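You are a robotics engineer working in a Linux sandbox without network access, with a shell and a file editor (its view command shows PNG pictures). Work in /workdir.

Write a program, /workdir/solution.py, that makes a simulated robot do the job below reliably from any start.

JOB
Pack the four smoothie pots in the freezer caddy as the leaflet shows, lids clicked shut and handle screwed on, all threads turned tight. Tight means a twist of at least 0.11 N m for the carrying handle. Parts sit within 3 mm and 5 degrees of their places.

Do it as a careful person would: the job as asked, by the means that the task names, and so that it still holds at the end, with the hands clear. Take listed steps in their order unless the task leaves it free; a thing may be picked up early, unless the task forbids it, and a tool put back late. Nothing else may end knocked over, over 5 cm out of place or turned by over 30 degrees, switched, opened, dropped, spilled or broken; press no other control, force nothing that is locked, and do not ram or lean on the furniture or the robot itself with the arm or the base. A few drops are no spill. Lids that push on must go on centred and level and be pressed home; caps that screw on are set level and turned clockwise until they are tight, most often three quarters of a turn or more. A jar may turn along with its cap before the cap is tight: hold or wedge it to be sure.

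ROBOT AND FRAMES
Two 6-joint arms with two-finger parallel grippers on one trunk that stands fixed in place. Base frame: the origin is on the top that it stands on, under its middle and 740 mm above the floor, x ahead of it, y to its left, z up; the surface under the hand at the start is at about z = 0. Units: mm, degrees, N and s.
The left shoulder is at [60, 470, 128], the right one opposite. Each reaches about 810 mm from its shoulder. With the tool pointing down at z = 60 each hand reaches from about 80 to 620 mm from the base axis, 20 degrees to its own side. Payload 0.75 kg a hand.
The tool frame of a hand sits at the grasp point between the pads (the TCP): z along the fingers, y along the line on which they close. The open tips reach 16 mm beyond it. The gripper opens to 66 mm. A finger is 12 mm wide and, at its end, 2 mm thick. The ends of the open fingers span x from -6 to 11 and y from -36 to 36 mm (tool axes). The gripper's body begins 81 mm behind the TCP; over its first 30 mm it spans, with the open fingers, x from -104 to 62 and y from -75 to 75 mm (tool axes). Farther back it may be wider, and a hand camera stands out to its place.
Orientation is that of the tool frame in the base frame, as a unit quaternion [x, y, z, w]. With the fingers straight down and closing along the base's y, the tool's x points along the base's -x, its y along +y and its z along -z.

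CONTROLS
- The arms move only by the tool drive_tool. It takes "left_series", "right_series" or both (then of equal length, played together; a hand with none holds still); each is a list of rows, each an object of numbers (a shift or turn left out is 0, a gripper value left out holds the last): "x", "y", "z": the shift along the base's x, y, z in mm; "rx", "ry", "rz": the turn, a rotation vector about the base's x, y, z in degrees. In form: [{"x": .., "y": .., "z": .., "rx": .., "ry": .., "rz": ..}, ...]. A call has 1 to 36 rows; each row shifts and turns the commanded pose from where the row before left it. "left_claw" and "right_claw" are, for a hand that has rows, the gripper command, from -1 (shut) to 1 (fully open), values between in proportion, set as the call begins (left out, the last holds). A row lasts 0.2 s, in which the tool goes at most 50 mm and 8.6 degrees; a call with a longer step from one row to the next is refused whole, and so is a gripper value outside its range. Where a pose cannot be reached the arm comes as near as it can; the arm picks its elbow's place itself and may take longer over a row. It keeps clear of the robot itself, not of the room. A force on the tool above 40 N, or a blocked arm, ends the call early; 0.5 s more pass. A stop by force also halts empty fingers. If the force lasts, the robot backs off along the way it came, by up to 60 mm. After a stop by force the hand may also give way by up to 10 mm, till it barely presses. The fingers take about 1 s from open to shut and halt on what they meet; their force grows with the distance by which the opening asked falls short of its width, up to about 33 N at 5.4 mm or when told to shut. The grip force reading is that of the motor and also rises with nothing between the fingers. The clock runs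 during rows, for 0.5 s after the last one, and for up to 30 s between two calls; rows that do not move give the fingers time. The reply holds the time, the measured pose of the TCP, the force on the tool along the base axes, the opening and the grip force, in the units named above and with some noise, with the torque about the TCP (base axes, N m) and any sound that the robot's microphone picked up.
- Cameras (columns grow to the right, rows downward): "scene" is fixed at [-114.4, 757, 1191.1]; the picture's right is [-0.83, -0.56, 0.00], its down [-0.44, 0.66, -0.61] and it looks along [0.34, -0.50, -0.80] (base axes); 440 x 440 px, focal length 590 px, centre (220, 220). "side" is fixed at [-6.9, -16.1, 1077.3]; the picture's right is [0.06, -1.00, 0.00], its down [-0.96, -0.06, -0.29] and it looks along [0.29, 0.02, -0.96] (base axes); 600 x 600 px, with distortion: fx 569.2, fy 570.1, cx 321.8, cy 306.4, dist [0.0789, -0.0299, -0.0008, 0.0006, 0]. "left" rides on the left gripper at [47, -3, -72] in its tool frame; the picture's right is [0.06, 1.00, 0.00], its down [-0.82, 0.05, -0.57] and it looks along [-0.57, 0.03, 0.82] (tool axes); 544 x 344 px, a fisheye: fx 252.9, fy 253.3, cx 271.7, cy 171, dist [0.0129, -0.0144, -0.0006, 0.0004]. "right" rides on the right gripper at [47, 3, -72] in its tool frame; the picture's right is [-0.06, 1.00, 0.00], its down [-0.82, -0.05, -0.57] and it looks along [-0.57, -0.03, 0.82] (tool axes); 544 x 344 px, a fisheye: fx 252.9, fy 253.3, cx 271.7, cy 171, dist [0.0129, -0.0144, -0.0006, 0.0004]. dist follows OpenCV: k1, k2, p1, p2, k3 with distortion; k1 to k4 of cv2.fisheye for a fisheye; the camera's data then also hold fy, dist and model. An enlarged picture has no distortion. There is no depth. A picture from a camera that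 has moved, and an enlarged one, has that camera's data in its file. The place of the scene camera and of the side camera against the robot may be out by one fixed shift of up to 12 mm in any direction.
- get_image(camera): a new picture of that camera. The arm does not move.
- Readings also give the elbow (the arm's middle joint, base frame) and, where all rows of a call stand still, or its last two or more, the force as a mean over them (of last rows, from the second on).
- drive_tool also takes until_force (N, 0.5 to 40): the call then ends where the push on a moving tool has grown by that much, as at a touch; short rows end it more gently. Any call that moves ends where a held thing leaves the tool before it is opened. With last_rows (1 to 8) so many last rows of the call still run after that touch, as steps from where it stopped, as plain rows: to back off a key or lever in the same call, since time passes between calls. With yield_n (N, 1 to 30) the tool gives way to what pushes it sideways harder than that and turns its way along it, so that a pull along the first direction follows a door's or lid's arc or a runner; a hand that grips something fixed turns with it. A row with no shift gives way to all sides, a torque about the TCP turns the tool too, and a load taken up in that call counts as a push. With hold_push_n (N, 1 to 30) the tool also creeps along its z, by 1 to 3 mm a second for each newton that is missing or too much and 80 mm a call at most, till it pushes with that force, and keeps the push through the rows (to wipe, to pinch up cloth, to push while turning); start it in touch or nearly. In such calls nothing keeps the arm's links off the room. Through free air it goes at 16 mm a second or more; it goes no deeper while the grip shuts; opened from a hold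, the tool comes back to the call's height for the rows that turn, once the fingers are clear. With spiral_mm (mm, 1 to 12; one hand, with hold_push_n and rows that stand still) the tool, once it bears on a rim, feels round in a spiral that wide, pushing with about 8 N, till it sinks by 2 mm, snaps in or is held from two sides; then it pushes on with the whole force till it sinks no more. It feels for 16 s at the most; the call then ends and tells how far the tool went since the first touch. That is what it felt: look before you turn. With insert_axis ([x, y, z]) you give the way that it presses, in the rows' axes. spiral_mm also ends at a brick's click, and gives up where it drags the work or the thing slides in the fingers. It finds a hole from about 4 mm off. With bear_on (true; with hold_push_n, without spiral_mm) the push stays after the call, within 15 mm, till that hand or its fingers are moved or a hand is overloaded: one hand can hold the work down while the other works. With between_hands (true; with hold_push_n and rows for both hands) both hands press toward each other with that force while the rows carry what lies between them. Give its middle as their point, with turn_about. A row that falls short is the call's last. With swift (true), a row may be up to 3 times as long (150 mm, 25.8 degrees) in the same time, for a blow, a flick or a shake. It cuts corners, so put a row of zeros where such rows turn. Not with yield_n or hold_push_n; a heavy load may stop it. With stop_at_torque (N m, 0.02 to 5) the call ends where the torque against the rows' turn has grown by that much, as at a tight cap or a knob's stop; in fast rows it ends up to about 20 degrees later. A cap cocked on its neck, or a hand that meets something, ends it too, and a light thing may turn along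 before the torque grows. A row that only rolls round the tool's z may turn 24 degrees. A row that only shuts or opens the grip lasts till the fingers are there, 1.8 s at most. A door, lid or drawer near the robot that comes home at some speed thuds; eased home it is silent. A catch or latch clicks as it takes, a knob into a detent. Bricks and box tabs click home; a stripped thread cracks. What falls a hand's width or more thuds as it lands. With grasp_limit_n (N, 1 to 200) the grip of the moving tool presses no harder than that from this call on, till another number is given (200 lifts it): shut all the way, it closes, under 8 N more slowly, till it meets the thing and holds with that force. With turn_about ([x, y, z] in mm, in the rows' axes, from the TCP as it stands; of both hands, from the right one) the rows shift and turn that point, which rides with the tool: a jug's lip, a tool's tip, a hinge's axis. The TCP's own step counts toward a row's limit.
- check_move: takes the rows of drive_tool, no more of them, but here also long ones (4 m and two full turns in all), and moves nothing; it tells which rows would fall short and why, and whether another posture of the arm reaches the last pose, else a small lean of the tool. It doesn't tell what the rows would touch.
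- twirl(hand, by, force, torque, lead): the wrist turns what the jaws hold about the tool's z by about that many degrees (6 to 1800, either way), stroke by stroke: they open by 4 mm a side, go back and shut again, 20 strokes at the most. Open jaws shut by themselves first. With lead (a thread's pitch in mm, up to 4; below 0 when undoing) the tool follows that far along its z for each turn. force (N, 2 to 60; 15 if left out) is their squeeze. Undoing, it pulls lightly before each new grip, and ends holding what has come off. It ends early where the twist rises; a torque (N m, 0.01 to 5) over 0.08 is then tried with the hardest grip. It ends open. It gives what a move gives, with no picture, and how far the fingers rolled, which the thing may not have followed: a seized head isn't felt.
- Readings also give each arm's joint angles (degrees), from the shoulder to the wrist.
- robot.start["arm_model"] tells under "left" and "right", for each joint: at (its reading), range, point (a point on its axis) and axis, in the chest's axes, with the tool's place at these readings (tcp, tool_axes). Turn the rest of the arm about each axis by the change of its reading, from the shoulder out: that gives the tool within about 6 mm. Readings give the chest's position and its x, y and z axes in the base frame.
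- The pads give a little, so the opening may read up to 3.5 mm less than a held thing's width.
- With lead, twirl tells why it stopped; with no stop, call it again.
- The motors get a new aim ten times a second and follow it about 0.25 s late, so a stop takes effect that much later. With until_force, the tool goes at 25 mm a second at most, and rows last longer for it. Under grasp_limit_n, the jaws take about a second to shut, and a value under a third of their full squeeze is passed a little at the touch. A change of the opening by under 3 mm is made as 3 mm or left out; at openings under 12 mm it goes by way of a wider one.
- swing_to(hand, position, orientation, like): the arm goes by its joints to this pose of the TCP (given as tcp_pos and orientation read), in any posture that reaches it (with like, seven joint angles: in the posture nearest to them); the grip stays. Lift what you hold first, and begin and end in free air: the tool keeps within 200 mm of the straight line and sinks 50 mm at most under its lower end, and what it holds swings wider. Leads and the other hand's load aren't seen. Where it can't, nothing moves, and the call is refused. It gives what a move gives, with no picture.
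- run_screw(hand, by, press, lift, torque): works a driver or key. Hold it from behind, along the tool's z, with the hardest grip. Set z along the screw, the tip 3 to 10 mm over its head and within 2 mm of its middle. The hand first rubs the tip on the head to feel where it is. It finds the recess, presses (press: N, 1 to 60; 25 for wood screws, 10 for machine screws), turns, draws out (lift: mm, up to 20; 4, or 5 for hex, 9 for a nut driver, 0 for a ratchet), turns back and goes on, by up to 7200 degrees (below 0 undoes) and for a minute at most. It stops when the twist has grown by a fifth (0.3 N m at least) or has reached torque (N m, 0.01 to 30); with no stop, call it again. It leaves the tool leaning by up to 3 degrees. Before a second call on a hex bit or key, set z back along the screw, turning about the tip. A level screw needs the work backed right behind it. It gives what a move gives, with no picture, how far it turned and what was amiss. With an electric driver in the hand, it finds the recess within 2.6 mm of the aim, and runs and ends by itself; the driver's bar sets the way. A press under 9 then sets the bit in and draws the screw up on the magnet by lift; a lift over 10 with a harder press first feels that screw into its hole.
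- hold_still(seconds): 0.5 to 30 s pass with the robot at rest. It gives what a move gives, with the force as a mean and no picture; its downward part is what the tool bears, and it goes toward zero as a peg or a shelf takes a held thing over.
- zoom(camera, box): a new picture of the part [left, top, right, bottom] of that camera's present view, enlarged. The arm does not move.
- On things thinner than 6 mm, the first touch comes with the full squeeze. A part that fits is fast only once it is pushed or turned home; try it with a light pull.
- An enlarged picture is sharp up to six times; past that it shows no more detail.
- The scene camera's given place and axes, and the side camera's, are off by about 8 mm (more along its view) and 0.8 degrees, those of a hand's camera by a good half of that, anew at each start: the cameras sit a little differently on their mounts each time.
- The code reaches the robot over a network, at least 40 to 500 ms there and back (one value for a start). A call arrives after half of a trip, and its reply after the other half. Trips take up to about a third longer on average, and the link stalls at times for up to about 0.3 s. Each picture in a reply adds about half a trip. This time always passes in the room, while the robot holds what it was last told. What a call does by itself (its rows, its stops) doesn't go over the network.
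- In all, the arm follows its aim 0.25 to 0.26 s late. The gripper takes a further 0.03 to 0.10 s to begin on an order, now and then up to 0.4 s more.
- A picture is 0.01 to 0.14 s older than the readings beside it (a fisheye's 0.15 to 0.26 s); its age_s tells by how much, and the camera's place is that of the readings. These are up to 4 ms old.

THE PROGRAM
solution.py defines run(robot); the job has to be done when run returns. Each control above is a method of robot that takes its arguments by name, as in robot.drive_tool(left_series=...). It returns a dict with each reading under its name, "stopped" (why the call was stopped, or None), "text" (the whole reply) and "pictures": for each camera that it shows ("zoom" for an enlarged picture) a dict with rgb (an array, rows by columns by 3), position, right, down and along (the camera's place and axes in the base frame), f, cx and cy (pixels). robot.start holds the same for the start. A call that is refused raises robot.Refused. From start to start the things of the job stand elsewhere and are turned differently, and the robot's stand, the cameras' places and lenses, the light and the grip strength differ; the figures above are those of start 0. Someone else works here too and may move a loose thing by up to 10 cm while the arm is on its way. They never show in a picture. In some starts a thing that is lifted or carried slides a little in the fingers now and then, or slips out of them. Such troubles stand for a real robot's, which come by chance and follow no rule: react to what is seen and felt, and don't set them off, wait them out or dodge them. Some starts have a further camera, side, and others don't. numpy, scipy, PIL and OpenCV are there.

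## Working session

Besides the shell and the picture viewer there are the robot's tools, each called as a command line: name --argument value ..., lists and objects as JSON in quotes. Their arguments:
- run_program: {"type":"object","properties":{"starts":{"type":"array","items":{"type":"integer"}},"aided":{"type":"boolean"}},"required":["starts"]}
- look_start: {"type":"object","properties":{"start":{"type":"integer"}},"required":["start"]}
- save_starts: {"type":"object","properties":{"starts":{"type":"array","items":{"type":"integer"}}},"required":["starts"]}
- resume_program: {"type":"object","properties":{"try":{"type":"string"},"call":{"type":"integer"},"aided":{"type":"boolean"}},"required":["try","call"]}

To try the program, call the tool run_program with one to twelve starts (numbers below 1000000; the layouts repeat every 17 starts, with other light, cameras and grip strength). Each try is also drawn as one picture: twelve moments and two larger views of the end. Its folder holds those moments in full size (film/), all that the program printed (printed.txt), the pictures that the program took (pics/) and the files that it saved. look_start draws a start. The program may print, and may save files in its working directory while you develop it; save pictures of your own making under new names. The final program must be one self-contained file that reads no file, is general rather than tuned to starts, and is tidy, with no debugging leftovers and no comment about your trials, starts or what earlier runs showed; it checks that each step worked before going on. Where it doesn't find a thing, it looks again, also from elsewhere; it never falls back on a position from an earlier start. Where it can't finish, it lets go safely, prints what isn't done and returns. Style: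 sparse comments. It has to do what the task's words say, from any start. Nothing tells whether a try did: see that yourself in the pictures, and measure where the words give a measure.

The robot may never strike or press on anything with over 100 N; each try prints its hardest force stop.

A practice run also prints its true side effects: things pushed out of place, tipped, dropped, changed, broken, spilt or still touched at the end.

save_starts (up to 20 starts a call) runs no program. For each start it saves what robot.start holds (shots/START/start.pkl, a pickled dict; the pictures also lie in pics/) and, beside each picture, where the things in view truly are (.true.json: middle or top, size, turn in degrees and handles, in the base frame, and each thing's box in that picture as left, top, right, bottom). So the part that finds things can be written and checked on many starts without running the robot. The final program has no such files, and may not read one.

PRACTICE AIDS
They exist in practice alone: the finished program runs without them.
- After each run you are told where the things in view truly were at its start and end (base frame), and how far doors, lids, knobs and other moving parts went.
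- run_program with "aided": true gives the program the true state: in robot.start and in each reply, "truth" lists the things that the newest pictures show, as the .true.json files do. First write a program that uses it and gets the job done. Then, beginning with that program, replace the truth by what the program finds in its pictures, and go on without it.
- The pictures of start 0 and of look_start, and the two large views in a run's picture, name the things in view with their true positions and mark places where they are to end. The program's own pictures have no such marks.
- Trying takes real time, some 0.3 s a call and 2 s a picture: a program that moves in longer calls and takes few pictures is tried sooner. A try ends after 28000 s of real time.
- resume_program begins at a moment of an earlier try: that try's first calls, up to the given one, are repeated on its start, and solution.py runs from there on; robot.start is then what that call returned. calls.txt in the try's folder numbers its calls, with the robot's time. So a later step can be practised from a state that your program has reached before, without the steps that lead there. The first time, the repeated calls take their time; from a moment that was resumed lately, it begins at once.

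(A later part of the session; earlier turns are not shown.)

View /tmp/m.png

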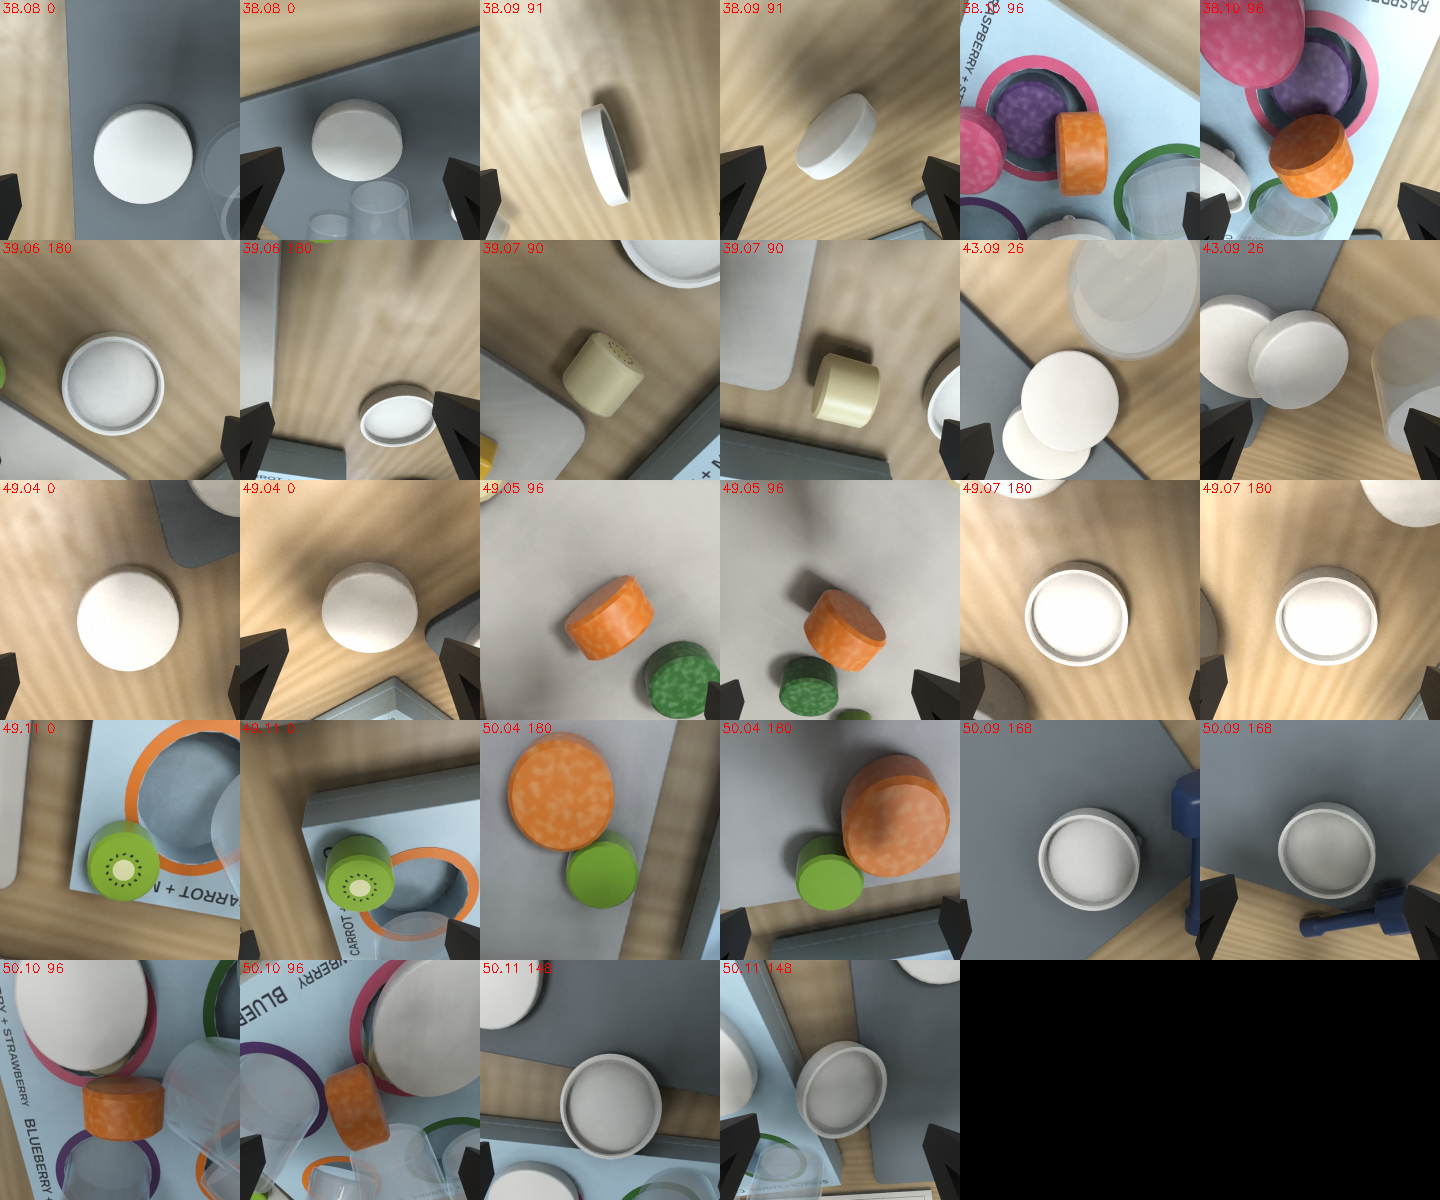

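```bash
cd /workdir && ls && wc -l src/*.py && cat src/a_base.py src/b_arm.py
```

```text
dev
pics
runs
shots
solution.py
src
src_bak1
src_bak2
start0
   207 src/a_base.py
   324 src/b_arm.py
   109 src/c_caddy.py
   140 src/d_spot.py
   212 src/e_fit.py
   134 src/f_room.py
   147 src/g_setup.py
   112 src/h_find.py
   218 src/i_hands.py
   156 src/j_place.py
   283 src/k_job.py
  2042 total
import re
import time
from functools import cached_property, lru_cache, partial
from itertools import product

import cv2
import numpy as np
from scipy import ndimage
from scipy.optimize import least_squares
from scipy.spatial.transform import Rotation

UP = np.array([0.0, 0.0, 1.0])
DOWN = np.diag([-1.0, 1.0, -1.0])
JOINTS = [0, 1, 3, 4, 5, 6]
OPEN = 66.0
TIP = 16.0
TAPER = 0.54
FINGER_LINE = np.array([2.3, 0.0, 0.0])


class Trouble(Exception):
    """A step that could not be done."""


# ---------------------------------------------------------------- geometry

def norm(v):
    return np.linalg.norm(v, axis=-1)


def unit(v):
    return np.asarray(v, float) / (norm(v)[..., None] + 1e-12)


def turn(vector):
    return cv2.Rodrigues(np.radians(np.asarray(vector, float)))[0]


def yawed(angle):
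    return turn(UP * angle)


def rotvec(rot):
    return Rotation.from_matrix(rot).as_rotvec(degrees=True)


def angle_between(a, b):
    return np.degrees(np.arccos(np.clip(unit(a) @ unit(b), -1, 1)))


def bearing(v):
    return np.degrees(np.arctan2(v[1], v[0]))


def wrap(angle, period=360):
    return (angle + period / 2) % period - period / 2


def swing(a, b):
    """The shortest rotation that takes direction a to direction b."""
    axis = np.cross(a, b)
    return turn(unit(axis if norm(axis) > 1e-9 else np.cross(a, [1, 0.3, 0])) * angle_between(a, b))


def frame(rot=np.eye(3), pos=(0, 0, 0)):
    out = np.eye(4)
    out[:3, :3], out[:3, 3] = rot, pos
    return out


def inverse(pose):
    return frame(pose[:3, :3].T, -pose[:3, :3].T @ pose[:3, 3])


def carry(pose, points):
    return np.asarray(points, float) @ pose[:3, :3].T + pose[:3, 3]


def moved(pose, shift=(0, 0, 0), rotation=(0, 0, 0)):
    return frame(turn(rotation) @ pose[:3, :3], pose[:3, 3] + shift)


def difference(a, b):
    """The shift and turn, in base axes, that lead from pose b to pose a."""
    return np.r_[a[:3, 3] - b[:3, 3], rotvec(a[:3, :3] @ b[:3, :3].T)]


def squared(axes):
    u, _, v = np.linalg.svd(np.array(axes, float).T)
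    return u @ v


def circle(radius, z=0.0, count=48):
    a = np.arange(count) * 2 * np.pi / count
    return np.c_[radius * np.cos(a), radius * np.sin(a), np.full(count, float(z))]


def block(xs, ys, zs):
    return np.array([[x, y, z] for x in xs for y in ys for z in zs], float)


def finger_points(width, side):
    """Corners of one finger in the tool frame."""
    rings = [(TIP, 6, 0, 1.5), (-26, 23, 3, 25), (-53, 35, 5, 26), (-81, 25, 5, 26)]
    return np.array([[x * half, side * (width / 2 + y), z]
                     for z, half, *ys in rings for x in (-1, 1) for y in ys])


@lru_cache
def finger_end(width, side):
    """Points over the tapered end of one finger, more exactly."""
    return np.array([[x * half, side * (width / 2 + y), TIP - d] for d in range(43)
                     for half, y in ((6 + 0.405 * d, 0), (5, 2 + TAPER * d)) for x in (-1, 0, 1)])


# ---------------------------------------------------------------- pictures

def chroma(rgb):
    """Log of red and of blue over green: shade leaves them nearly alone."""
    log = np.log(rgb.astype(np.float32) + 8)
    return np.stack([log[..., 0] - log[..., 1], log[..., 2] - log[..., 1]], -1)


class View:
    """A picture with its camera's pose in the base frame."""

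    def __init__(self, picture, pose, tool=None, width=OPEN):
        self.data, self.pose, self.tool, self.width = picture, pose, tool, width
        self.rgb, self.cast, self.weighted = picture.get("rgb"), np.zeros(2), {}

    @cached_property
    def tones(self):
        """Chroma without the camera's colour cast, and a little of the brightness."""
        brightness = np.log(self.rgb[..., 1:2].astype(np.float32) + 8)
        return np.concatenate([chroma(self.rgb) - self.cast, 0.3 * brightness], -1).astype(np.float32)

    def pixels(self, local):
        d = self.data
        r = norm(local[..., :2]) + 1e-9
        if d.get("model") == "fisheye":
            a = np.minimum(np.arctan2(r, local[..., 2]), 1.5)
            scale = a * (1 + sum(k * a ** (2 * i + 2) for i, k in enumerate(d["dist"]))) / r
        else:
            scale = 1 / np.maximum(local[..., 2], 1e-3)
        return local[..., :2] * scale[..., None] * [d["f"], d.get("fy", d["f"])] + [d["cx"], d["cy"]]

    def project(self, points):
        return self.pixels(carry(inverse(self.pose), points))

    def rays(self, uv):
        """Directions in the camera's frame; for enlarged pictures."""
        xy = (np.asarray(uv, float) - [self.data["cx"], self.data["cy"]]) / self.data["f"]
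        return np.concatenate([xy, np.ones_like(xy[..., :1])], -1)

    @cached_property
    def free(self):
        """1 where the picture shows the scene, 0 on the fingers and outside the lens."""
        mask = np.ones(self.rgb.shape[:2], np.uint8)
        if self.data.get("model") == "fisheye":
            v, u = np.indices(mask.shape)
            mask[np.hypot(u - self.data["cx"], v - self.data["cy"]) > self.data["f"] * 1.02] = 0
        for side in (-1, 1):
            corners = finger_points(self.width, side)[:12]
            t = np.linspace(0, 1, 6)[:, None, None]
            edges = np.concatenate([corners[a:a + 4] * (1 - t) + corners[a + 4:a + 8] * t for a in (0, 4)])
            uv = np.clip(self.project(carry(self.tool, edges.reshape(-1, 3))), -4000, 4000)
            cv2.fillConvexPoly(mask, cv2.convexHull(uv.round().astype(np.int32)), 0)
        return cv2.erode(mask, np.ones((3, 3), np.uint8), iterations=int(1 + self.data["f"] / 120)).astype(np.float32)


def sample(image, uv):
    uv = (np.clip(uv, -1e4, 1e4) - 0.5).astype(np.float32)
    return cv2.remap(image, uv[..., 0], uv[..., 1], cv2.INTER_LINEAR)


def ground(centre, half, step, z):
    """A square grid of points on a level plane."""
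    g = np.arange(-half, half + step / 2, step)
    x, y = np.meshgrid(centre[0] + g, centre[1] + g, indexing="ij")
    return np.stack([x, y, np.full_like(x, z)], -1)


def outward(view, points, tangents, outs):
    """Pixels of contour points, and the picture's normals there."""
    uv = view.project(points)
    along = view.project(points + 0.1 * tangents) - uv
    normals = unit(np.c_[along[:, 1], -along[:, 0]])
    return uv, normals * np.sign(((view.project(points + 0.1 * outs) - uv) * normals).sum(1))[:, None]


def slopes(image, free, uv, normals, reach, blur=0.9):
    """Along each normal: how fast a grey image falls, or a colour image changes."""
    steps = np.arange(-reach - 2, reach + 2.01, 0.5)
    lines = uv[:, None] + steps[None, :, None] * normals[:, None]
    fall = -2 * ndimage.gaussian_filter1d(sample(image, lines), 2 * blur, axis=1, order=1, mode="nearest")
    if fall.ndim == 3:
        fall = norm(fall)
    return steps, fall * (ndimage.minimum_filter1d(sample(free, lines), 9, axis=1) > 0.99)


def find_edges(image, free, uv, normals, reach, floor, blur=0.9):
    """Follows each normal to the best edge nearby; gives the points and which are sound."""
    steps, fall = slopes(image, free, uv, normals, reach, blur)
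    best = np.argmax((fall * np.exp(-0.5 * (steps / reach) ** 2))[:, 4:-4], 1) + 4
    before, at, after = (fall[np.arange(len(uv)), best + i] for i in (-1, 0, 1))
    offset = steps[best] + np.clip(0.25 * (after - before) / np.maximum(2 * at - before - after, 1e-9), -1, 1)
    return uv + offset[:, None] * normals, (at > floor) & (before > 0) & (after > 0)


# ---------------------------------------------------------------- arms

WRIST = np.array([0.0, 0.0, -200.0])
CRANK = 11.3
STIFFNESS = np.array([0.75, 4.6, 4.0, 0.18, 0.65, 0.18])
STILL = np.zeros(6)
FEWEST_FIRST = sorted(np.ndindex(*[2] * 6), key=lambda moving: np.dot(moving, [1, 2, 2.2, 1.2, 1.1, 0.5]))


class Arm:
    """One arm: its kinematics, its calibration, and moves that allow for the joints' friction."""

    def __init__(self, robot, side):
        self.robot, self.side = robot, side
        start = robot.start
        model = start["arm_model"][side]
        chest = np.round(start["chest position"])
        self.at = np.array(model["at"])[JOINTS]
        self.limits = np.array(model["range"])[JOINTS]
        self.points = np.array(model["point"])[JOINTS] + chest
        self.axes = unit(np.array(model["axis"])[JOINTS])
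        self.home = frame(squared(model["tool_axes"]), model["tcp"] + chest)
        self.shoulder = self.points[1]
        self.sign = np.sign(self.shoulder[1])
        self.spin = np.sign(self.axes[5] @ self.home[:3, 2])
        self.lens = {k: v for k, v in start["pictures"][side].items() if k != "rgb"}
        self.given_mount = inverse(self.home) @ self.given_pose(self.lens)
        self.mount = self.given_mount
        self.offset, self.flange = np.zeros(6), frame(pos=FINGER_LINE)
        self.trim = np.zeros((2, 6))
        self.aim, self.cast = None, np.zeros(2)
        self.load, self.sounds = None, []
        self.take(start)

    @staticmethod
    def given_pose(picture):
        return frame(squared([picture[k] for k in ("right", "down", "along")]), picture["position"])

    def chain(self, q):
        pose, points, axes = np.eye(4), [], []
        for point, axis, angle in zip(self.points, self.axes, q - self.at):
            points.append(carry(pose, point))
            axes.append(pose[:3, :3] @ axis)
            rot = turn(axis * angle)
            pose = pose @ frame(rot, point - rot @ point)
        return pose @ self.home, np.array(points), np.array(axes)

    def jacobian(self, q):
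        pose, points, axes = self.chain(q)
        return pose, np.r_[np.radians(np.cross(axes, pose[:3, 3] - points)).T, axes.T]

    def joints_for(self, pose, q):
        for _ in range(25):
            now, jac = self.jacobian(q)
            step = np.linalg.solve(jac.T @ jac + 1e-6 * np.eye(6), jac.T @ difference(pose, now))
            q = q + step * min(1, 20 / (abs(step).max() + 1e-9))
            if abs(step).max() < 2e-3:
                return q
        return None

    def true_pose(self, q):
        return self.chain(q + self.offset)[0] @ self.flange

    @property
    def pose(self):
        return self.true_pose(self.q)

    def azimuth(self, point):
        return bearing(point[:2] - self.shoulder[:2])

    def posed(self, point, yaw=0.0, lean=0.0):
        """A tool pose with the fingers leaning outward, turned by yaw from the arm's plane."""
        return frame(yawed(self.azimuth(np.asarray(point)) + yaw) @ turn([0, -lean, 0]) @ DOWN, point)

    def rough_joints(self, pose):
        wrist = carry(pose, WRIST) - self.shoulder
        upper, fore, span = norm(self.points[2] - self.shoulder), norm(self.points[4] - self.points[2]), norm(wrist)
        lift, bend = (np.degrees(np.arccos(np.clip((a * a + span * span - b * b) / (2 * a * span), -1, 1)))
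                      for a, b in ((upper, fore), (fore, upper)))
        q = np.array([-self.sign * bearing(wrist), angle_between(wrist, UP) - lift - CRANK, lift + bend + CRANK, 0, 0, 0])
        straight, _, axes = self.chain(q)
        roll, pitch, spin = np.sign((axes[3:] @ straight[:3, :3])[[0, 1, 2], [2, 1, 2]])
        rot = straight[:3, :3].T @ pose[:3, :3]
        q[3:] = (roll * bearing(pitch * rot[:2, 2]), angle_between(rot[:, 2], UP),
                 spin * bearing(pitch * rot[2, :2] * [-1, 1]))
        return q

    def shoulder_gap(self, pose):
        """About how far the fingers stay from where the robot stops them short of its shoulder."""
        return norm(carry(pose, block([0], [-32, 32], [-28])) - (*self.shoulder[:2], 19)).min() - 153

    def solve(self, pose):
        """Joint readings at which the tool is truly at this pose, or None."""
        pose = pose @ inverse(self.flange)
        if norm(carry(pose, WRIST) - self.shoulder) > 598 or self.shoulder_gap(pose) < -3:
            return None
        q = self.rough_joints(pose)
        if q[4] < 12 or abs(q[3]) > 110:
            return None
        q = self.joints_for(pose, q)
        if q is None:
            return None
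        q = q - self.offset
        return q if (q > self.limits[:, 0] + 6).all() and (q < self.limits[:, 1] - 6).all() else None

    def call(self, control, **arguments):
        try:
            return getattr(self.robot, control)(**arguments)
        except self.robot.Refused as refusal:
            self.aim = None
            raise Trouble("%s was refused: %s" % (control, refusal)) from None

    def take(self, reply):
        self.reply, self.at_rest = reply, False
        self.twist = reply[self.side + "_moment"][2]
        self.width = reply[self.side + "_width"]
        self.force = np.array(reply[self.side + "_contact_force"])
        self.sounds += re.findall(r"heard: (.*)", reply.get("text", ""))
        q = np.array(reply[self.side + "_joint angles"])[JOINTS]
        pose, jac = self.jacobian(q)
        miss = reply[self.side + "_tcp_pos"] - pose[:3, 3]
        self.q = q + jac[:3].T @ np.linalg.solve(jac[:3] @ jac[:3].T + 25 * np.eye(3), miss)
        return reply

    def lag(self, q, heading):
        """How far the command must lead each joint that moves this way."""
        pose, points, _ = self.chain(q)
        out = unit(np.r_[points[4, :2] - self.shoulder[:2], 0])
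        wrist = (points[4] - self.shoulder) @ out
        forearm = (points[4] - points[2]) @ out
        hand = (pose[:3, 3] - points[4]) @ out
        rising = np.array([0.2, 0.3 - 0.0011 * wrist, 0.1 - 0.0003 * forearm, 0.2, 0.15 - 0.0005 * hand, 0.15])
        falling = np.array([-0.2, -0.45 - 0.0046 * wrist, -0.3 - 0.0017 * forearm, -0.2, -0.25 - 0.002 * hand, -0.15])
        rising, falling = rising + self.trim[0], falling + self.trim[1]
        return (rising + falling) / 2 + heading * (rising - falling) / 2

    def drive(self, rows, claw=None, backing=False, **options):
        keys = ("x", "y", "z", "rx", "ry", "rz")
        options[self.side + "_series"] = [dict(zip(keys, map(float, row))) for row in rows]
        if claw is not None:
            options[self.side + "_claw"] = float(np.clip(2 * claw / OPEN - 1, -1, 1))
        stopped = self.take(self.call("drive_tool", **options))["stopped"]
        if stopped or "out of reach" in self.reply["text"]:
            self.aim = None
        if stopped and not ("stop_at_torque" in options and "torque" in stopped):
            raise Trouble("the %s arm was stopped: %s" % (self.side, stopped))
        if "meet the robot's body" in self.reply["text"] and not backing:
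            self.back_out()
            raise Trouble("the %s arm came too near the robot's body" % self.side)

    def back_out(self):
        self.drive([np.r_[-8 * self.pose[:3, 2], 0, 0, 0]] * 4 + [STILL], backing=True)

    def jaws(self, width, **options):
        self.drive([STILL], width, **options)
        self.drive([STILL] * 2)

    def anchor(self):
        """Gives the arm a known command where it stands; backs out first if that is too near the robot's body."""
        for backed in range(5):
            aim = self.q + self.lag(self.q, 0)
            pose = self.chain(aim)[0]
            try:
                self.take(self.call("swing_to", hand=self.side, position=pose[:3, 3].tolist(), like=np.insert(aim, 2, 0).tolist(),
                                    orientation=Rotation.from_matrix(pose[:3, :3]).as_quat().tolist()))
                self.aim = aim
                break
            except Trouble:
                self.back_out()
        if backed:
            raise Trouble("the %s arm came too near the robot's body" % self.side)

    def route(self, begin, goal, speed):
        """Joint waypoints, one for each row, to the joints goal; reach and height change evenly."""
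        first, last = self.true_pose(begin), self.true_pose(goal)
        ends = [p[:3, 3] - self.shoulder for p in (first, last)]
        gap = difference(last, first)
        count = int(np.ceil(max(norm(gap[:3]) / speed, norm(gap[3:]) / 6, abs(goal - begin).max() / 6, 1)))
        path = []
        for t in np.arange(1, count) / count:
            q = begin + t * (goal - begin)
            pose = self.true_pose(q)
            reach = norm(ends[0][:2]) * (1 - t) + norm(ends[1][:2]) * t
            pose[:2, 3] = self.shoulder[:2] + reach * unit(pose[:2, 3] - self.shoulder[:2])
            pose[2, 3] = first[2, 3] * (1 - t) + last[2, 3] * t
            better = self.solve(pose)
            path.append(q if better is None or abs(better - q).max() > 40 else better)
        return path + [goal]

    def command(self, aims, claw=None):
        """Sends the arm through these joint commands, a row or more for each."""
        if self.aim is None:
            self.anchor()
        rows, last = [], self.chain(self.aim)[0]
        for aim in aims:
            pose = self.chain(aim)[0]
            step = difference(pose, last)
            parts = int(max(norm(step[:3]) / 48, norm(step[3:]) / 8.4)) + 1
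            rows += [step / parts] * parts
            last = pose
        self.aim = aims[-1]
        for i in range(0, len(rows), 36):
            self.drive(rows[i:i + 36], claw)

    def go(self, pose, speed=30.0, claw=None, rest=2):
        """Moves the tool to a true pose at about speed mm a row."""
        goal = self.solve(pose)
        if goal is None:
            raise Trouble("a pose is out of the %s arm's reach" % self.side)
        self.go_joints(goal, speed, claw, rest)

    def go_joints(self, goal, speed, claw=None, rest=2):
        """After the rest the command eases to where friction holds every joint still."""
        begin = previous = self.q
        aims, heading = [], np.zeros(6)
        for q in self.route(begin, goal, speed):
            heading = np.where(abs(q - previous) > 0.02, np.sign(q - previous), heading)
            aims.append(q + self.lag(q, heading))
            previous = q
        self.command(aims + aims[-1:] * rest + [goal + self.lag(goal, 0)] * (rest > 0), claw)
        trace(self, begin, goal, aims[-1], heading)  #dev
        if rest and abs(goal - self.q).max() > 4:
            self.aim = None
        elif rest:
            miss = np.clip(goal - self.q, -0.6, 0.6) * (heading != 0) * (abs(goal - self.q) < 2)
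            self.trim = np.clip(self.trim + miss * (0.1 + 0.12 * np.array([heading > 0, heading < 0])), -0.9, 0.9)

    def settle(self, pose, across, along, tries, level=0.7):
        """Corrects the pose till it is this close, moving as few joints as will do."""
        limits = np.array([across, across, along, level, level, 1.5])
        for left in range(tries, -1, -1):
            miss = difference(pose, self.pose)
            if norm(miss[:2]) < across and (abs(miss) < limits).all() or not left:
                return miss
            jac = self.jacobian(self.q)[1] / limits[:, None]
            for moving in FEWEST_FIRST:
                step = np.linalg.lstsq(jac * moving, miss / limits, rcond=1e-6)[0]
                rest = miss / limits - jac @ step
                if norm(rest[:2]) < 0.6 and abs(rest).max() < 0.9:
                    break
            if abs(step).max() > 4:
                self.go(pose, 8)
            else:
                self.go_joints(self.q + step, 8)

    def unstick(self):
        """Brings the joints back into the range in which poses can be solved."""
        if self.solve(self.pose) is None:
            q = np.clip(self.q, self.limits[:, 0] + 10, self.limits[:, 1] - 10)
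            q[3:5] = np.clip(q[3:5], (-105, 15), (105, 115))
            self.go_joints(q, 10)

    def bear_down(self, q, force):
        """Leads the joints beyond q, where the fingertips touch, so that they press straight down."""
        pose, points, axes = self.chain(q)
        lead = np.cross(axes, carry(pose, [0, 0, TIP]) - points) @ -UP * force / 1000 / STIFFNESS
        aim = q + lead + self.lag(q, np.clip(lead / [0.5, 0.1, 0.1, 0.5, 0.5, 0.5], -1, 1))
        self.command(list(np.linspace(aim if self.aim is None else self.aim, aim, 5)[1:]) + [aim] * 2)

    def roll(self, by, step, rest=0, **options):
        """Turns the last joint alone, clockwise about the tool's z; tells whether it went all the way."""
        count = int(np.ceil(abs(by) / step))
        axis = self.chain(self.q if self.aim is None else self.aim)[0][:3, 2]
        rows = [np.r_[0, 0, 0, axis * by / count]] * count + [STILL] * rest
        for i in range(0, len(rows), 36):
            self.drive(rows[i:i + 36], **options)
            if self.reply["stopped"]:
                return False
        if self.aim is not None:
            self.aim = self.aim + np.eye(6)[5] * by * self.spin
        return True

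    def look(self, points=None, box=None):
        """A picture from the hand camera, enlarged to these points or this box if given."""
        if points is not None:
            uv = View(self.lens, self.pose @ self.mount).project(points)
            size = np.array([2 * self.lens["cx"], 2 * self.lens["cy"]]).round() - 2
            side = np.clip(np.ptp(uv, axis=0).max() + 8, 60, size[1])
            corner = np.clip((uv.min(0) + uv.max(0) - side) / 2, 0, size - side)
            box = np.r_[corner, corner + side]
        if not self.at_rest:
            # A picture is older than the pose given with it.
            time.sleep(0.4)
            self.at_rest = True
        if box is None:
            picture = self.call("get_image", camera=self.side)["pictures"][self.side]
        else:
            picture = self.call("zoom", camera=self.side, box=[int(v) for v in box])["pictures"]["zoom"]
        q = self.joints_for(self.given_pose(picture) @ inverse(self.given_mount), self.q)
        view = View(picture, None, None, self.width)
        view.q = self.q = self.q if q is None else q
        return self.placed(view)

    def placed(self, view):
        view.tool = self.true_pose(view.q)
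        view.pose, view.cast = view.tool @ self.mount, self.cast
        return view

    def find_fingertips(self, views):
        """Sets the camera's place on the hand from where the open fingertips show."""
        bright = np.max([v.rgb.max(2) for v in views], 0).astype(np.float32)
        probe = View(views[0].data, self.mount)
        rays = []
        for side in (-1, 1):
            corner = np.array([6, side * (OPEN / 2 + 0.35), TIP])
            middle = probe.project(np.array([6.0, 0, TIP]))[0]
            dark = bright < 0.5 * np.median(bright[:40]) + 15
            dark[:, slice(int(middle), None) if side < 0 else slice(0, int(middle))] = False
            labels, _ = ndimage.label(ndimage.binary_opening(dark, iterations=1))
            sizes = np.bincount(labels.ravel())[1:]
            if not len(sizes):
                return False
            v, u = np.nonzero(labels == 1 + sizes.argmax())
            best = np.argsort(v + 0.45 * side * u)[:4]
            uv = np.array([u[best].mean(), v[best].mean()]) + 0.5
            if norm(uv - probe.project(corner)) > 0.2 * probe.data["f"]:
                return False
            rays.append((self.mount[:3, :3] @ unit(probe.rays(uv)), corner))
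        across = [np.eye(3) - np.outer(ray, ray) for ray, _ in rays]
        place = np.linalg.solve(sum(across), sum(a @ corner for a, (_, corner) in zip(across, rays)))
        self.mount = frame(self.mount[:3, :3], place)
        return True
```

```bash
cd /workdir && cat src/c_caddy.py src/d_spot.py
```

```text
# ---------------------------------------------------------------- the caddy

DECK, STUD, WELL_FLOOR, POT_BED, RIM = 36.0, 48.0, 14.0, 18.0, 76.0
WELLS = {"green": (-44, 44), "orange": (44, 44), "pink": (-44, -44), "purple": (44, -44)}
RING_HUES = {"green": (-105, 35), "orange": (-42, 14), "pink": (2, 22), "purple": (45, 22)}
RING = 33.0


def spot_caddy(view, centre, half):
    """A rough pose of the caddy from its four coloured rings, and the score of the match."""
    step = 2.0
    grid = ground(centre, half, step, DECK)
    uv = view.project(grid)
    rgb, free = sample(view.rgb, uv), sample(view.free, uv)
    tint = chroma(rgb)
    blueness = np.where((free > 0.5) & (rgb[..., 1] > 90), tint[..., 1] - tint[..., 0], -9)
    deck = blueness >= np.sort(blueness.ravel())[-2500]
    tint = tint - np.median(tint[deck], 0)
    hue, strength = np.degrees(np.arctan2(tint[..., 1], tint[..., 0])), np.clip(norm(tint) / 0.25, 0, 1)
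    radius = norm(ground((0, 0), 44, step, 0))
    zones = [(radius > 27) & (radius < 34), (radius > 37) & (radius < 44)]
    kernel = (zones[0] / zones[0].sum() - zones[1] / zones[1].sum()).astype(np.float32)
    rings = {}
    for name, (middle, spread) in RING_HUES.items():
        like = strength * np.exp(-0.5 * (wrap(hue - middle) / spread) ** 2) * free * (rgb.max(-1) > 40)
        rings[name] = cv2.filter2D(like.astype(np.float32), -1, kernel, borderType=cv2.BORDER_CONSTANT)
    wide = {name: np.sqrt(ndimage.maximum_filter(np.maximum(r, 0), 7)) for name, r in rings.items()}
    best = (-1,)
    for yaw in range(0, 360, 4):
        cells = {name: np.round(yawed(yaw)[:2, :2] @ at / step).astype(int) for name, at in WELLS.items()}
        total = cv2.blur(sum(np.roll(wide[name], -cells[name], (0, 1)) for name in WELLS), (3, 3))
        if total.max() > best[0]:
            best = (total.max(), yaw, cells, np.array(np.unravel_index(total.argmax(), total.shape)))
    score, yaw, cells, cell = best
    pose = frame(yawed(yaw), grid[tuple(cell)] * [1, 1, 0])
    seen = []
    for name in WELLS:
        low = np.clip(cell + cells[name] - 5, 0, len(grid) - 11)
        window = rings[name][low[0]:low[0] + 11, low[1]:low[1] + 11]
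        seen.append(uv[tuple(low + np.unravel_index(window.argmax(), window.shape))])
    centres = [(*at, DECK) for at in WELLS.values()]

    def misfit(v):
        return np.r_[(view.project(carry(moved(pose, v[:3], v[3:]), centres)) - seen).ravel() / 2, v[2:5] / [15, 4, 4]]

    v = least_squares(misfit, np.zeros(6), loss="soft_l1").x
    return moved(pose, v[:3], v[3:]), score / 4


def caddy_outline():
    ring = circle(1, 0, 72)
    points = [ring * RING + (*at, DECK) for at in WELLS.values()]
    outs = [-ring] * 4
    for quarter in range(4):
        points.append(block([95], np.linspace(-85, 85, 36), [DECK]) @ yawed(90 * quarter).T)
        outs.append(np.tile(yawed(90 * quarter)[:, 0], (36, 1)))
    return np.concatenate(points), np.concatenate(outs)


def fit_caddy(view, pose, reaches=(14, 8, 4, 3), stiffness=0.01, hidden=()):
    """The caddy's pose as this view shows it, how many points of its outline agree, and how many might."""
    points, outs = caddy_outline()
    image = view.rgb[..., 1:].astype(np.float32).mean(2)
    free, first = view.free.copy(), pose
    for cloud in hidden:
        cv2.fillConvexPoly(free, cv2.convexHull(np.clip(view.project(cloud), -4000, 4000).astype(np.int32)), 0)
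    for reach in reaches:
        away = outs @ pose[:3, :3].T
        uv, normals = outward(view, carry(pose, points), np.cross(pose[:3, 2], away), away)
        edge, good = find_edges(image, free, uv, normals, reach, 2.5)
        if good.sum() < 40:
            return first, 0, 0

        def misfit(v):
            trial = moved(pose, v[:3], v[3:])
            gaps = ((view.project(carry(trial, points[good])) - edge[good]) * normals[good]).sum(1)
            return np.r_[gaps, np.clip(stiffness * difference(trial, first)[2:5] * [1, 4, 4], -50, 50)]

        result = least_squares(misfit, np.zeros(6), loss="cauchy", f_scale=reach / 6)
        pose = moved(pose, result.x[:3], result.x[3:])
    return pose, (abs(result.fun[:-3]) < 0.7).sum(), (sample(free, uv[None]) > 0.99).sum()


def calibrate(sightings):
    """Fits each arm's joint offsets to views of the caddy; gives the caddy's pose.

    A sighting is (arm, joints, the caddy's pose in the camera's frame).
    """
    arms = list(dict.fromkeys(arm for arm, _, _ in sightings))
    arm, q, seen = sightings[-1]
    guess = arm.true_pose(q) @ arm.mount @ seen
    spread = np.array([0.6, 0.4, 0.4, 2, 2, 4, 0.7, 0.5, 0.7, 0.4, 0.4, 0.4])

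    def misfit(v):
        caddy = frame(yawed(v[2]), (v[0], v[1], 0))
        out = []
        for arm, w in zip(arms, v[3:].reshape(-1, 12)):
            arm.offset, arm.flange = w[:6], frame(turn(w[9:]), w[6:9] + FINGER_LINE)
            out.append(w / spread)
        for arm, q, seen in sightings:
            out.append(difference(arm.true_pose(q) @ arm.mount @ seen, caddy) / [0.5, 0.5, 0.5, 0.15, 0.15, 0.1])
        return np.concatenate(out)

    v = np.r_[guess[:2, 3], bearing(guess[:3, 0]), np.zeros(12 * len(arms))]
    v = least_squares(misfit, v, loss="soft_l1").x
    worst = abs(misfit(v)[12 * len(arms):]).reshape(-1, 6).max(1)
    return frame(yawed(v[2]), (v[0], v[1], 0)), worst


# ---------------------------------------------------------------- finding things

class Kind:
    """A kind of part: its convex pieces as clouds of points, its colour, its grip, and the tilt it rights itself from."""

    def __init__(self, name, pieces, colour=None, force=3.0, bite=6.0, rights=28, square=False, rough=0.25):
        self.name, self.pieces, self.colour, self.rough = name, pieces, colour, rough
        self.force, self.bite, self.rights, self.square = force, bite, rights, square
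        self.cloud = np.concatenate(pieces)
        self.radius, self.half = self.cloud[:, 0].max(), self.cloud[:, 2].max()


def lathe(*rings):
    return np.concatenate([circle(radius, z) for radius, z in rings])


def drum(width, height, low, high):
    r, h = width / 2, height / 2
    return [lathe((r - low, -h), (r, low - h), (r, h - high), (r - high, h))]


def cube(width, rounding):
    corners = block(*[(-1, 1)] * 3) * (width / 2 - rounding)
    return [(corners[:, None] + rounding * unit(block(*[(-1, -0.4, 0, 0.4, 1)] * 3))).reshape(-1, 3)]


# A colour is (hue, its spread, least and most strength), against a white lid.
POT = Kind("pot", [lathe((26.5, -30.2), (26.5, 31))], force=14, bite=20, rights=20)
LID = Kind("lid", drum(59.3, 12.3, 0, 1.35), (0, 1000, 0, 0.06), force=15, bite=6)
BLOCKS = {well: Kind(name + " block", drum(40.8, 22.1, 1.4, 2.6), colour, force=6, bite=8) for well, name, colour in (
    ("green", "spinach", (-131, 12, 0.3, 2)), ("orange", "carrot", (-51, 10, 0.45, 2)),
    ("pink", "raspberry", (20, 10, 0.3, 2)), ("purple", "blueberry", (56, 12, 0.3, 2)))}
BANANA = Kind("banana", drum(27.9, 24.1, 1.4, 1.8), (-78, 18, 0.12, 0.3))
MANGO = Kind("mango", cube(21.6, 2.3), (-78, 9, 0.35, 2), bite=5, square=True)
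STRAWBERRY = Kind("strawberry", [lathe((10.3, -13.5), (13, -9), (14.1, -6), (13.75, -3), (12.9, 0), (11.4, 3), (9.9, 6),
                                       (7.6, 9), (5.85, 11), (3.8, 12.6), (1.3, 13.5))], (-7, 10, 0.45, 2), bite=19, rough=0.4)
KIWI = Kind("kiwi", drum(31.8, 18.4, 0.9, 2.5), (-104, 9, 0.45, 2), bite=6.5)
FRUIT = {"green": BANANA, "orange": MANGO, "pink": STRAWBERRY, "purple": KIWI}
HANDLE = Kind("handle", [lathe((15.1, 50), (17.5, 47.5), (17.5, 30.6), (6.6, 24.4)), lathe((6.6, 24.4), (6.6, -28)),
                         lathe((6.6, -28), (9.6, -34), (9.6, -50))], (118, 18, 0.4, 2), force=20, bite=15, rights=0, rough=0.4)
SHAFT = 13.2
DECK_TINT = np.array([-0.11, 0.06])


def likeness(kind, tone):
    middle, spread, least, most = kind.colour
    hue, strength = np.degrees(np.arctan2(tone[..., 1], tone[..., 0])), norm(tone[..., :2])
    off = np.maximum(least - strength, 0) / (0.25 * least + 1e-3) + np.maximum(strength - most, 0) / 0.05
    return np.exp(-0.5 * (wrap(hue - middle) / spread) ** 2 - 0.5 * off ** 2)


def around(image, radius, count):
    """Copies of a map, shifted to points on a circle."""
    return np.array([np.roll(image, -np.round(at[:2]).astype(int), (0, 1)) for at in circle(radius, 0, count)])


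def blob_score(kind, tone, step):
    """High where a patch of this kind's size and colour stands out from all that is round it."""
    radius = max(0.92 * kind.radius, 12)
    inner = around(tone, 0.62 * radius / step, 8)
    colour = inner.mean(0)
    spread = norm(inner - colour).mean(0)
    gaps = around(tone, (radius + 8) / step, 12) - colour
    contrast = np.sort(norm(gaps), 0)[2]
    score = likeness(kind, colour) * np.maximum(contrast - spread, 0) / (contrast + spread + 0.06)
    return score * (np.median(gaps[..., 2], 0) < -0.01) if kind is LID else score


def rim_score(view, grid, step):
    """High where the faint outline of a standing pot shows."""
    image = np.log(view.rgb[..., 2].astype(np.float32) + 20)
    directions = circle(1, 0, 28)[:, :2]

    def ring(z, radius):
        flat = cv2.GaussianBlur(sample(image, view.project(grid + UP * z)), (0, 0), 0.6)
        slope = np.stack(np.gradient(flat), -1)
        slope /= norm(slope)[..., None] + 0.008 * step
        parts = [np.roll(abs(slope @ d) - abs(slope @ (d[1], -d[0])), -np.round(d * radius / step).astype(int), (0, 1))
                 for d in directions]
        return np.mean(parts, 0)

    return np.max([ring(foot + 62, 26.8) + ring(foot + 62, 23.2) + ring(foot + 1, 26) for foot in (0, 8)], 0)


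def peaks(score, grid, step, gap, count):
    found, score = [], cv2.GaussianBlur(score.astype(np.float32), (0, 0), 2 / step)
    for _ in range(count):
        cell = np.unravel_index(score.argmax(), score.shape)
        found.append((grid[cell][:2], float(score[cell])))
        score[norm(grid - grid[cell]) < gap] = -1
    return found


def spot_fallen(kind, views, caddy, known):
    """The places over the caddy where these views show most of this kind's colour, apart from the known parts."""
    span = np.arange(-99, 100, 3)
    points = carry(caddy, [block(span, span, [z]) for z in range(26, 104, 4)])
    score = 0
    for view in views:
        like = likeness(kind, cv2.GaussianBlur(view.tones, (0, 0), 1.5)) * view.free * (view.rgb.max(2) > 40)
        for cloud in known:
            cv2.fillConvexPoly(like, cv2.convexHull(view.project(cloud).astype(np.int32)), 0)
        like = cv2.GaussianBlur(like.astype(np.float32), (0, 0), 0.5 * kind.radius * scale_at(view, caddy[:3, 3] + 55 * UP))
        score = score + np.sqrt(sample(like, view.project(points))) / len(views)
    found = []
    for _ in range(3):
        cell = np.unravel_index(score.argmax(), score.shape)
        found.append((points[cell], score[cell]))
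        score[norm((points - points[cell])[..., :2]) < kind.radius + 8] = 0
    return found


def spot(kinds, views, centre, half, step=2.0, keep_out=None):
    """For each kind, the places where these views show it, best first, with their scores."""
    grid = ground(centre, half, step, 0)
    totals = {kind: np.zeros((2,) + grid.shape[:2]) for kind in kinds}
    for view in views:
        near = norm(grid[..., :2] - view.pose[:2, 3]) < 1.3 * view.pose[2, 3] + 60
        if not near.any():
            continue
        part = ndimage.find_objects(near.astype(np.uint8))[0]
        cells = grid[part]
        ray = cells - view.pose[:3, 3]
        steep = (abs(ray[..., 2]) / norm(ray)) ** 4
        inside = np.pad(np.ones(np.maximum(np.array(steep.shape) - 2, 0), np.float32), 1)
        uv, free = view.project(cells + UP * 18), view.free
        tone = cv2.GaussianBlur(sample(view.tones, uv), (0, 0), 1.6 / step)
        for kind in kinds:
            clear = sample(free, uv) * inside
            if kind is POT:
                clear = clear * sample(free, view.project(cells + UP * 68))
            clear = cv2.blur(clear, (int((2 * kind.radius + 8) / step),) * 2, borderType=cv2.BORDER_CONSTANT)
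            weight = steep * np.clip(5 * clear - 4, 0, 1)
            score = rim_score(view, cells, step) if kind is POT else blob_score(kind, tone, step)
            totals[kind][(slice(None),) + part] += [score * weight, weight]
    allowed = 1 if keep_out is None else ~keep_out(grid)
    return {kind: peaks(allowed * total / (weight + 0.1), grid, step, 1.7 * kind.radius, 7)
            for kind, (total, weight) in totals.items()}
```

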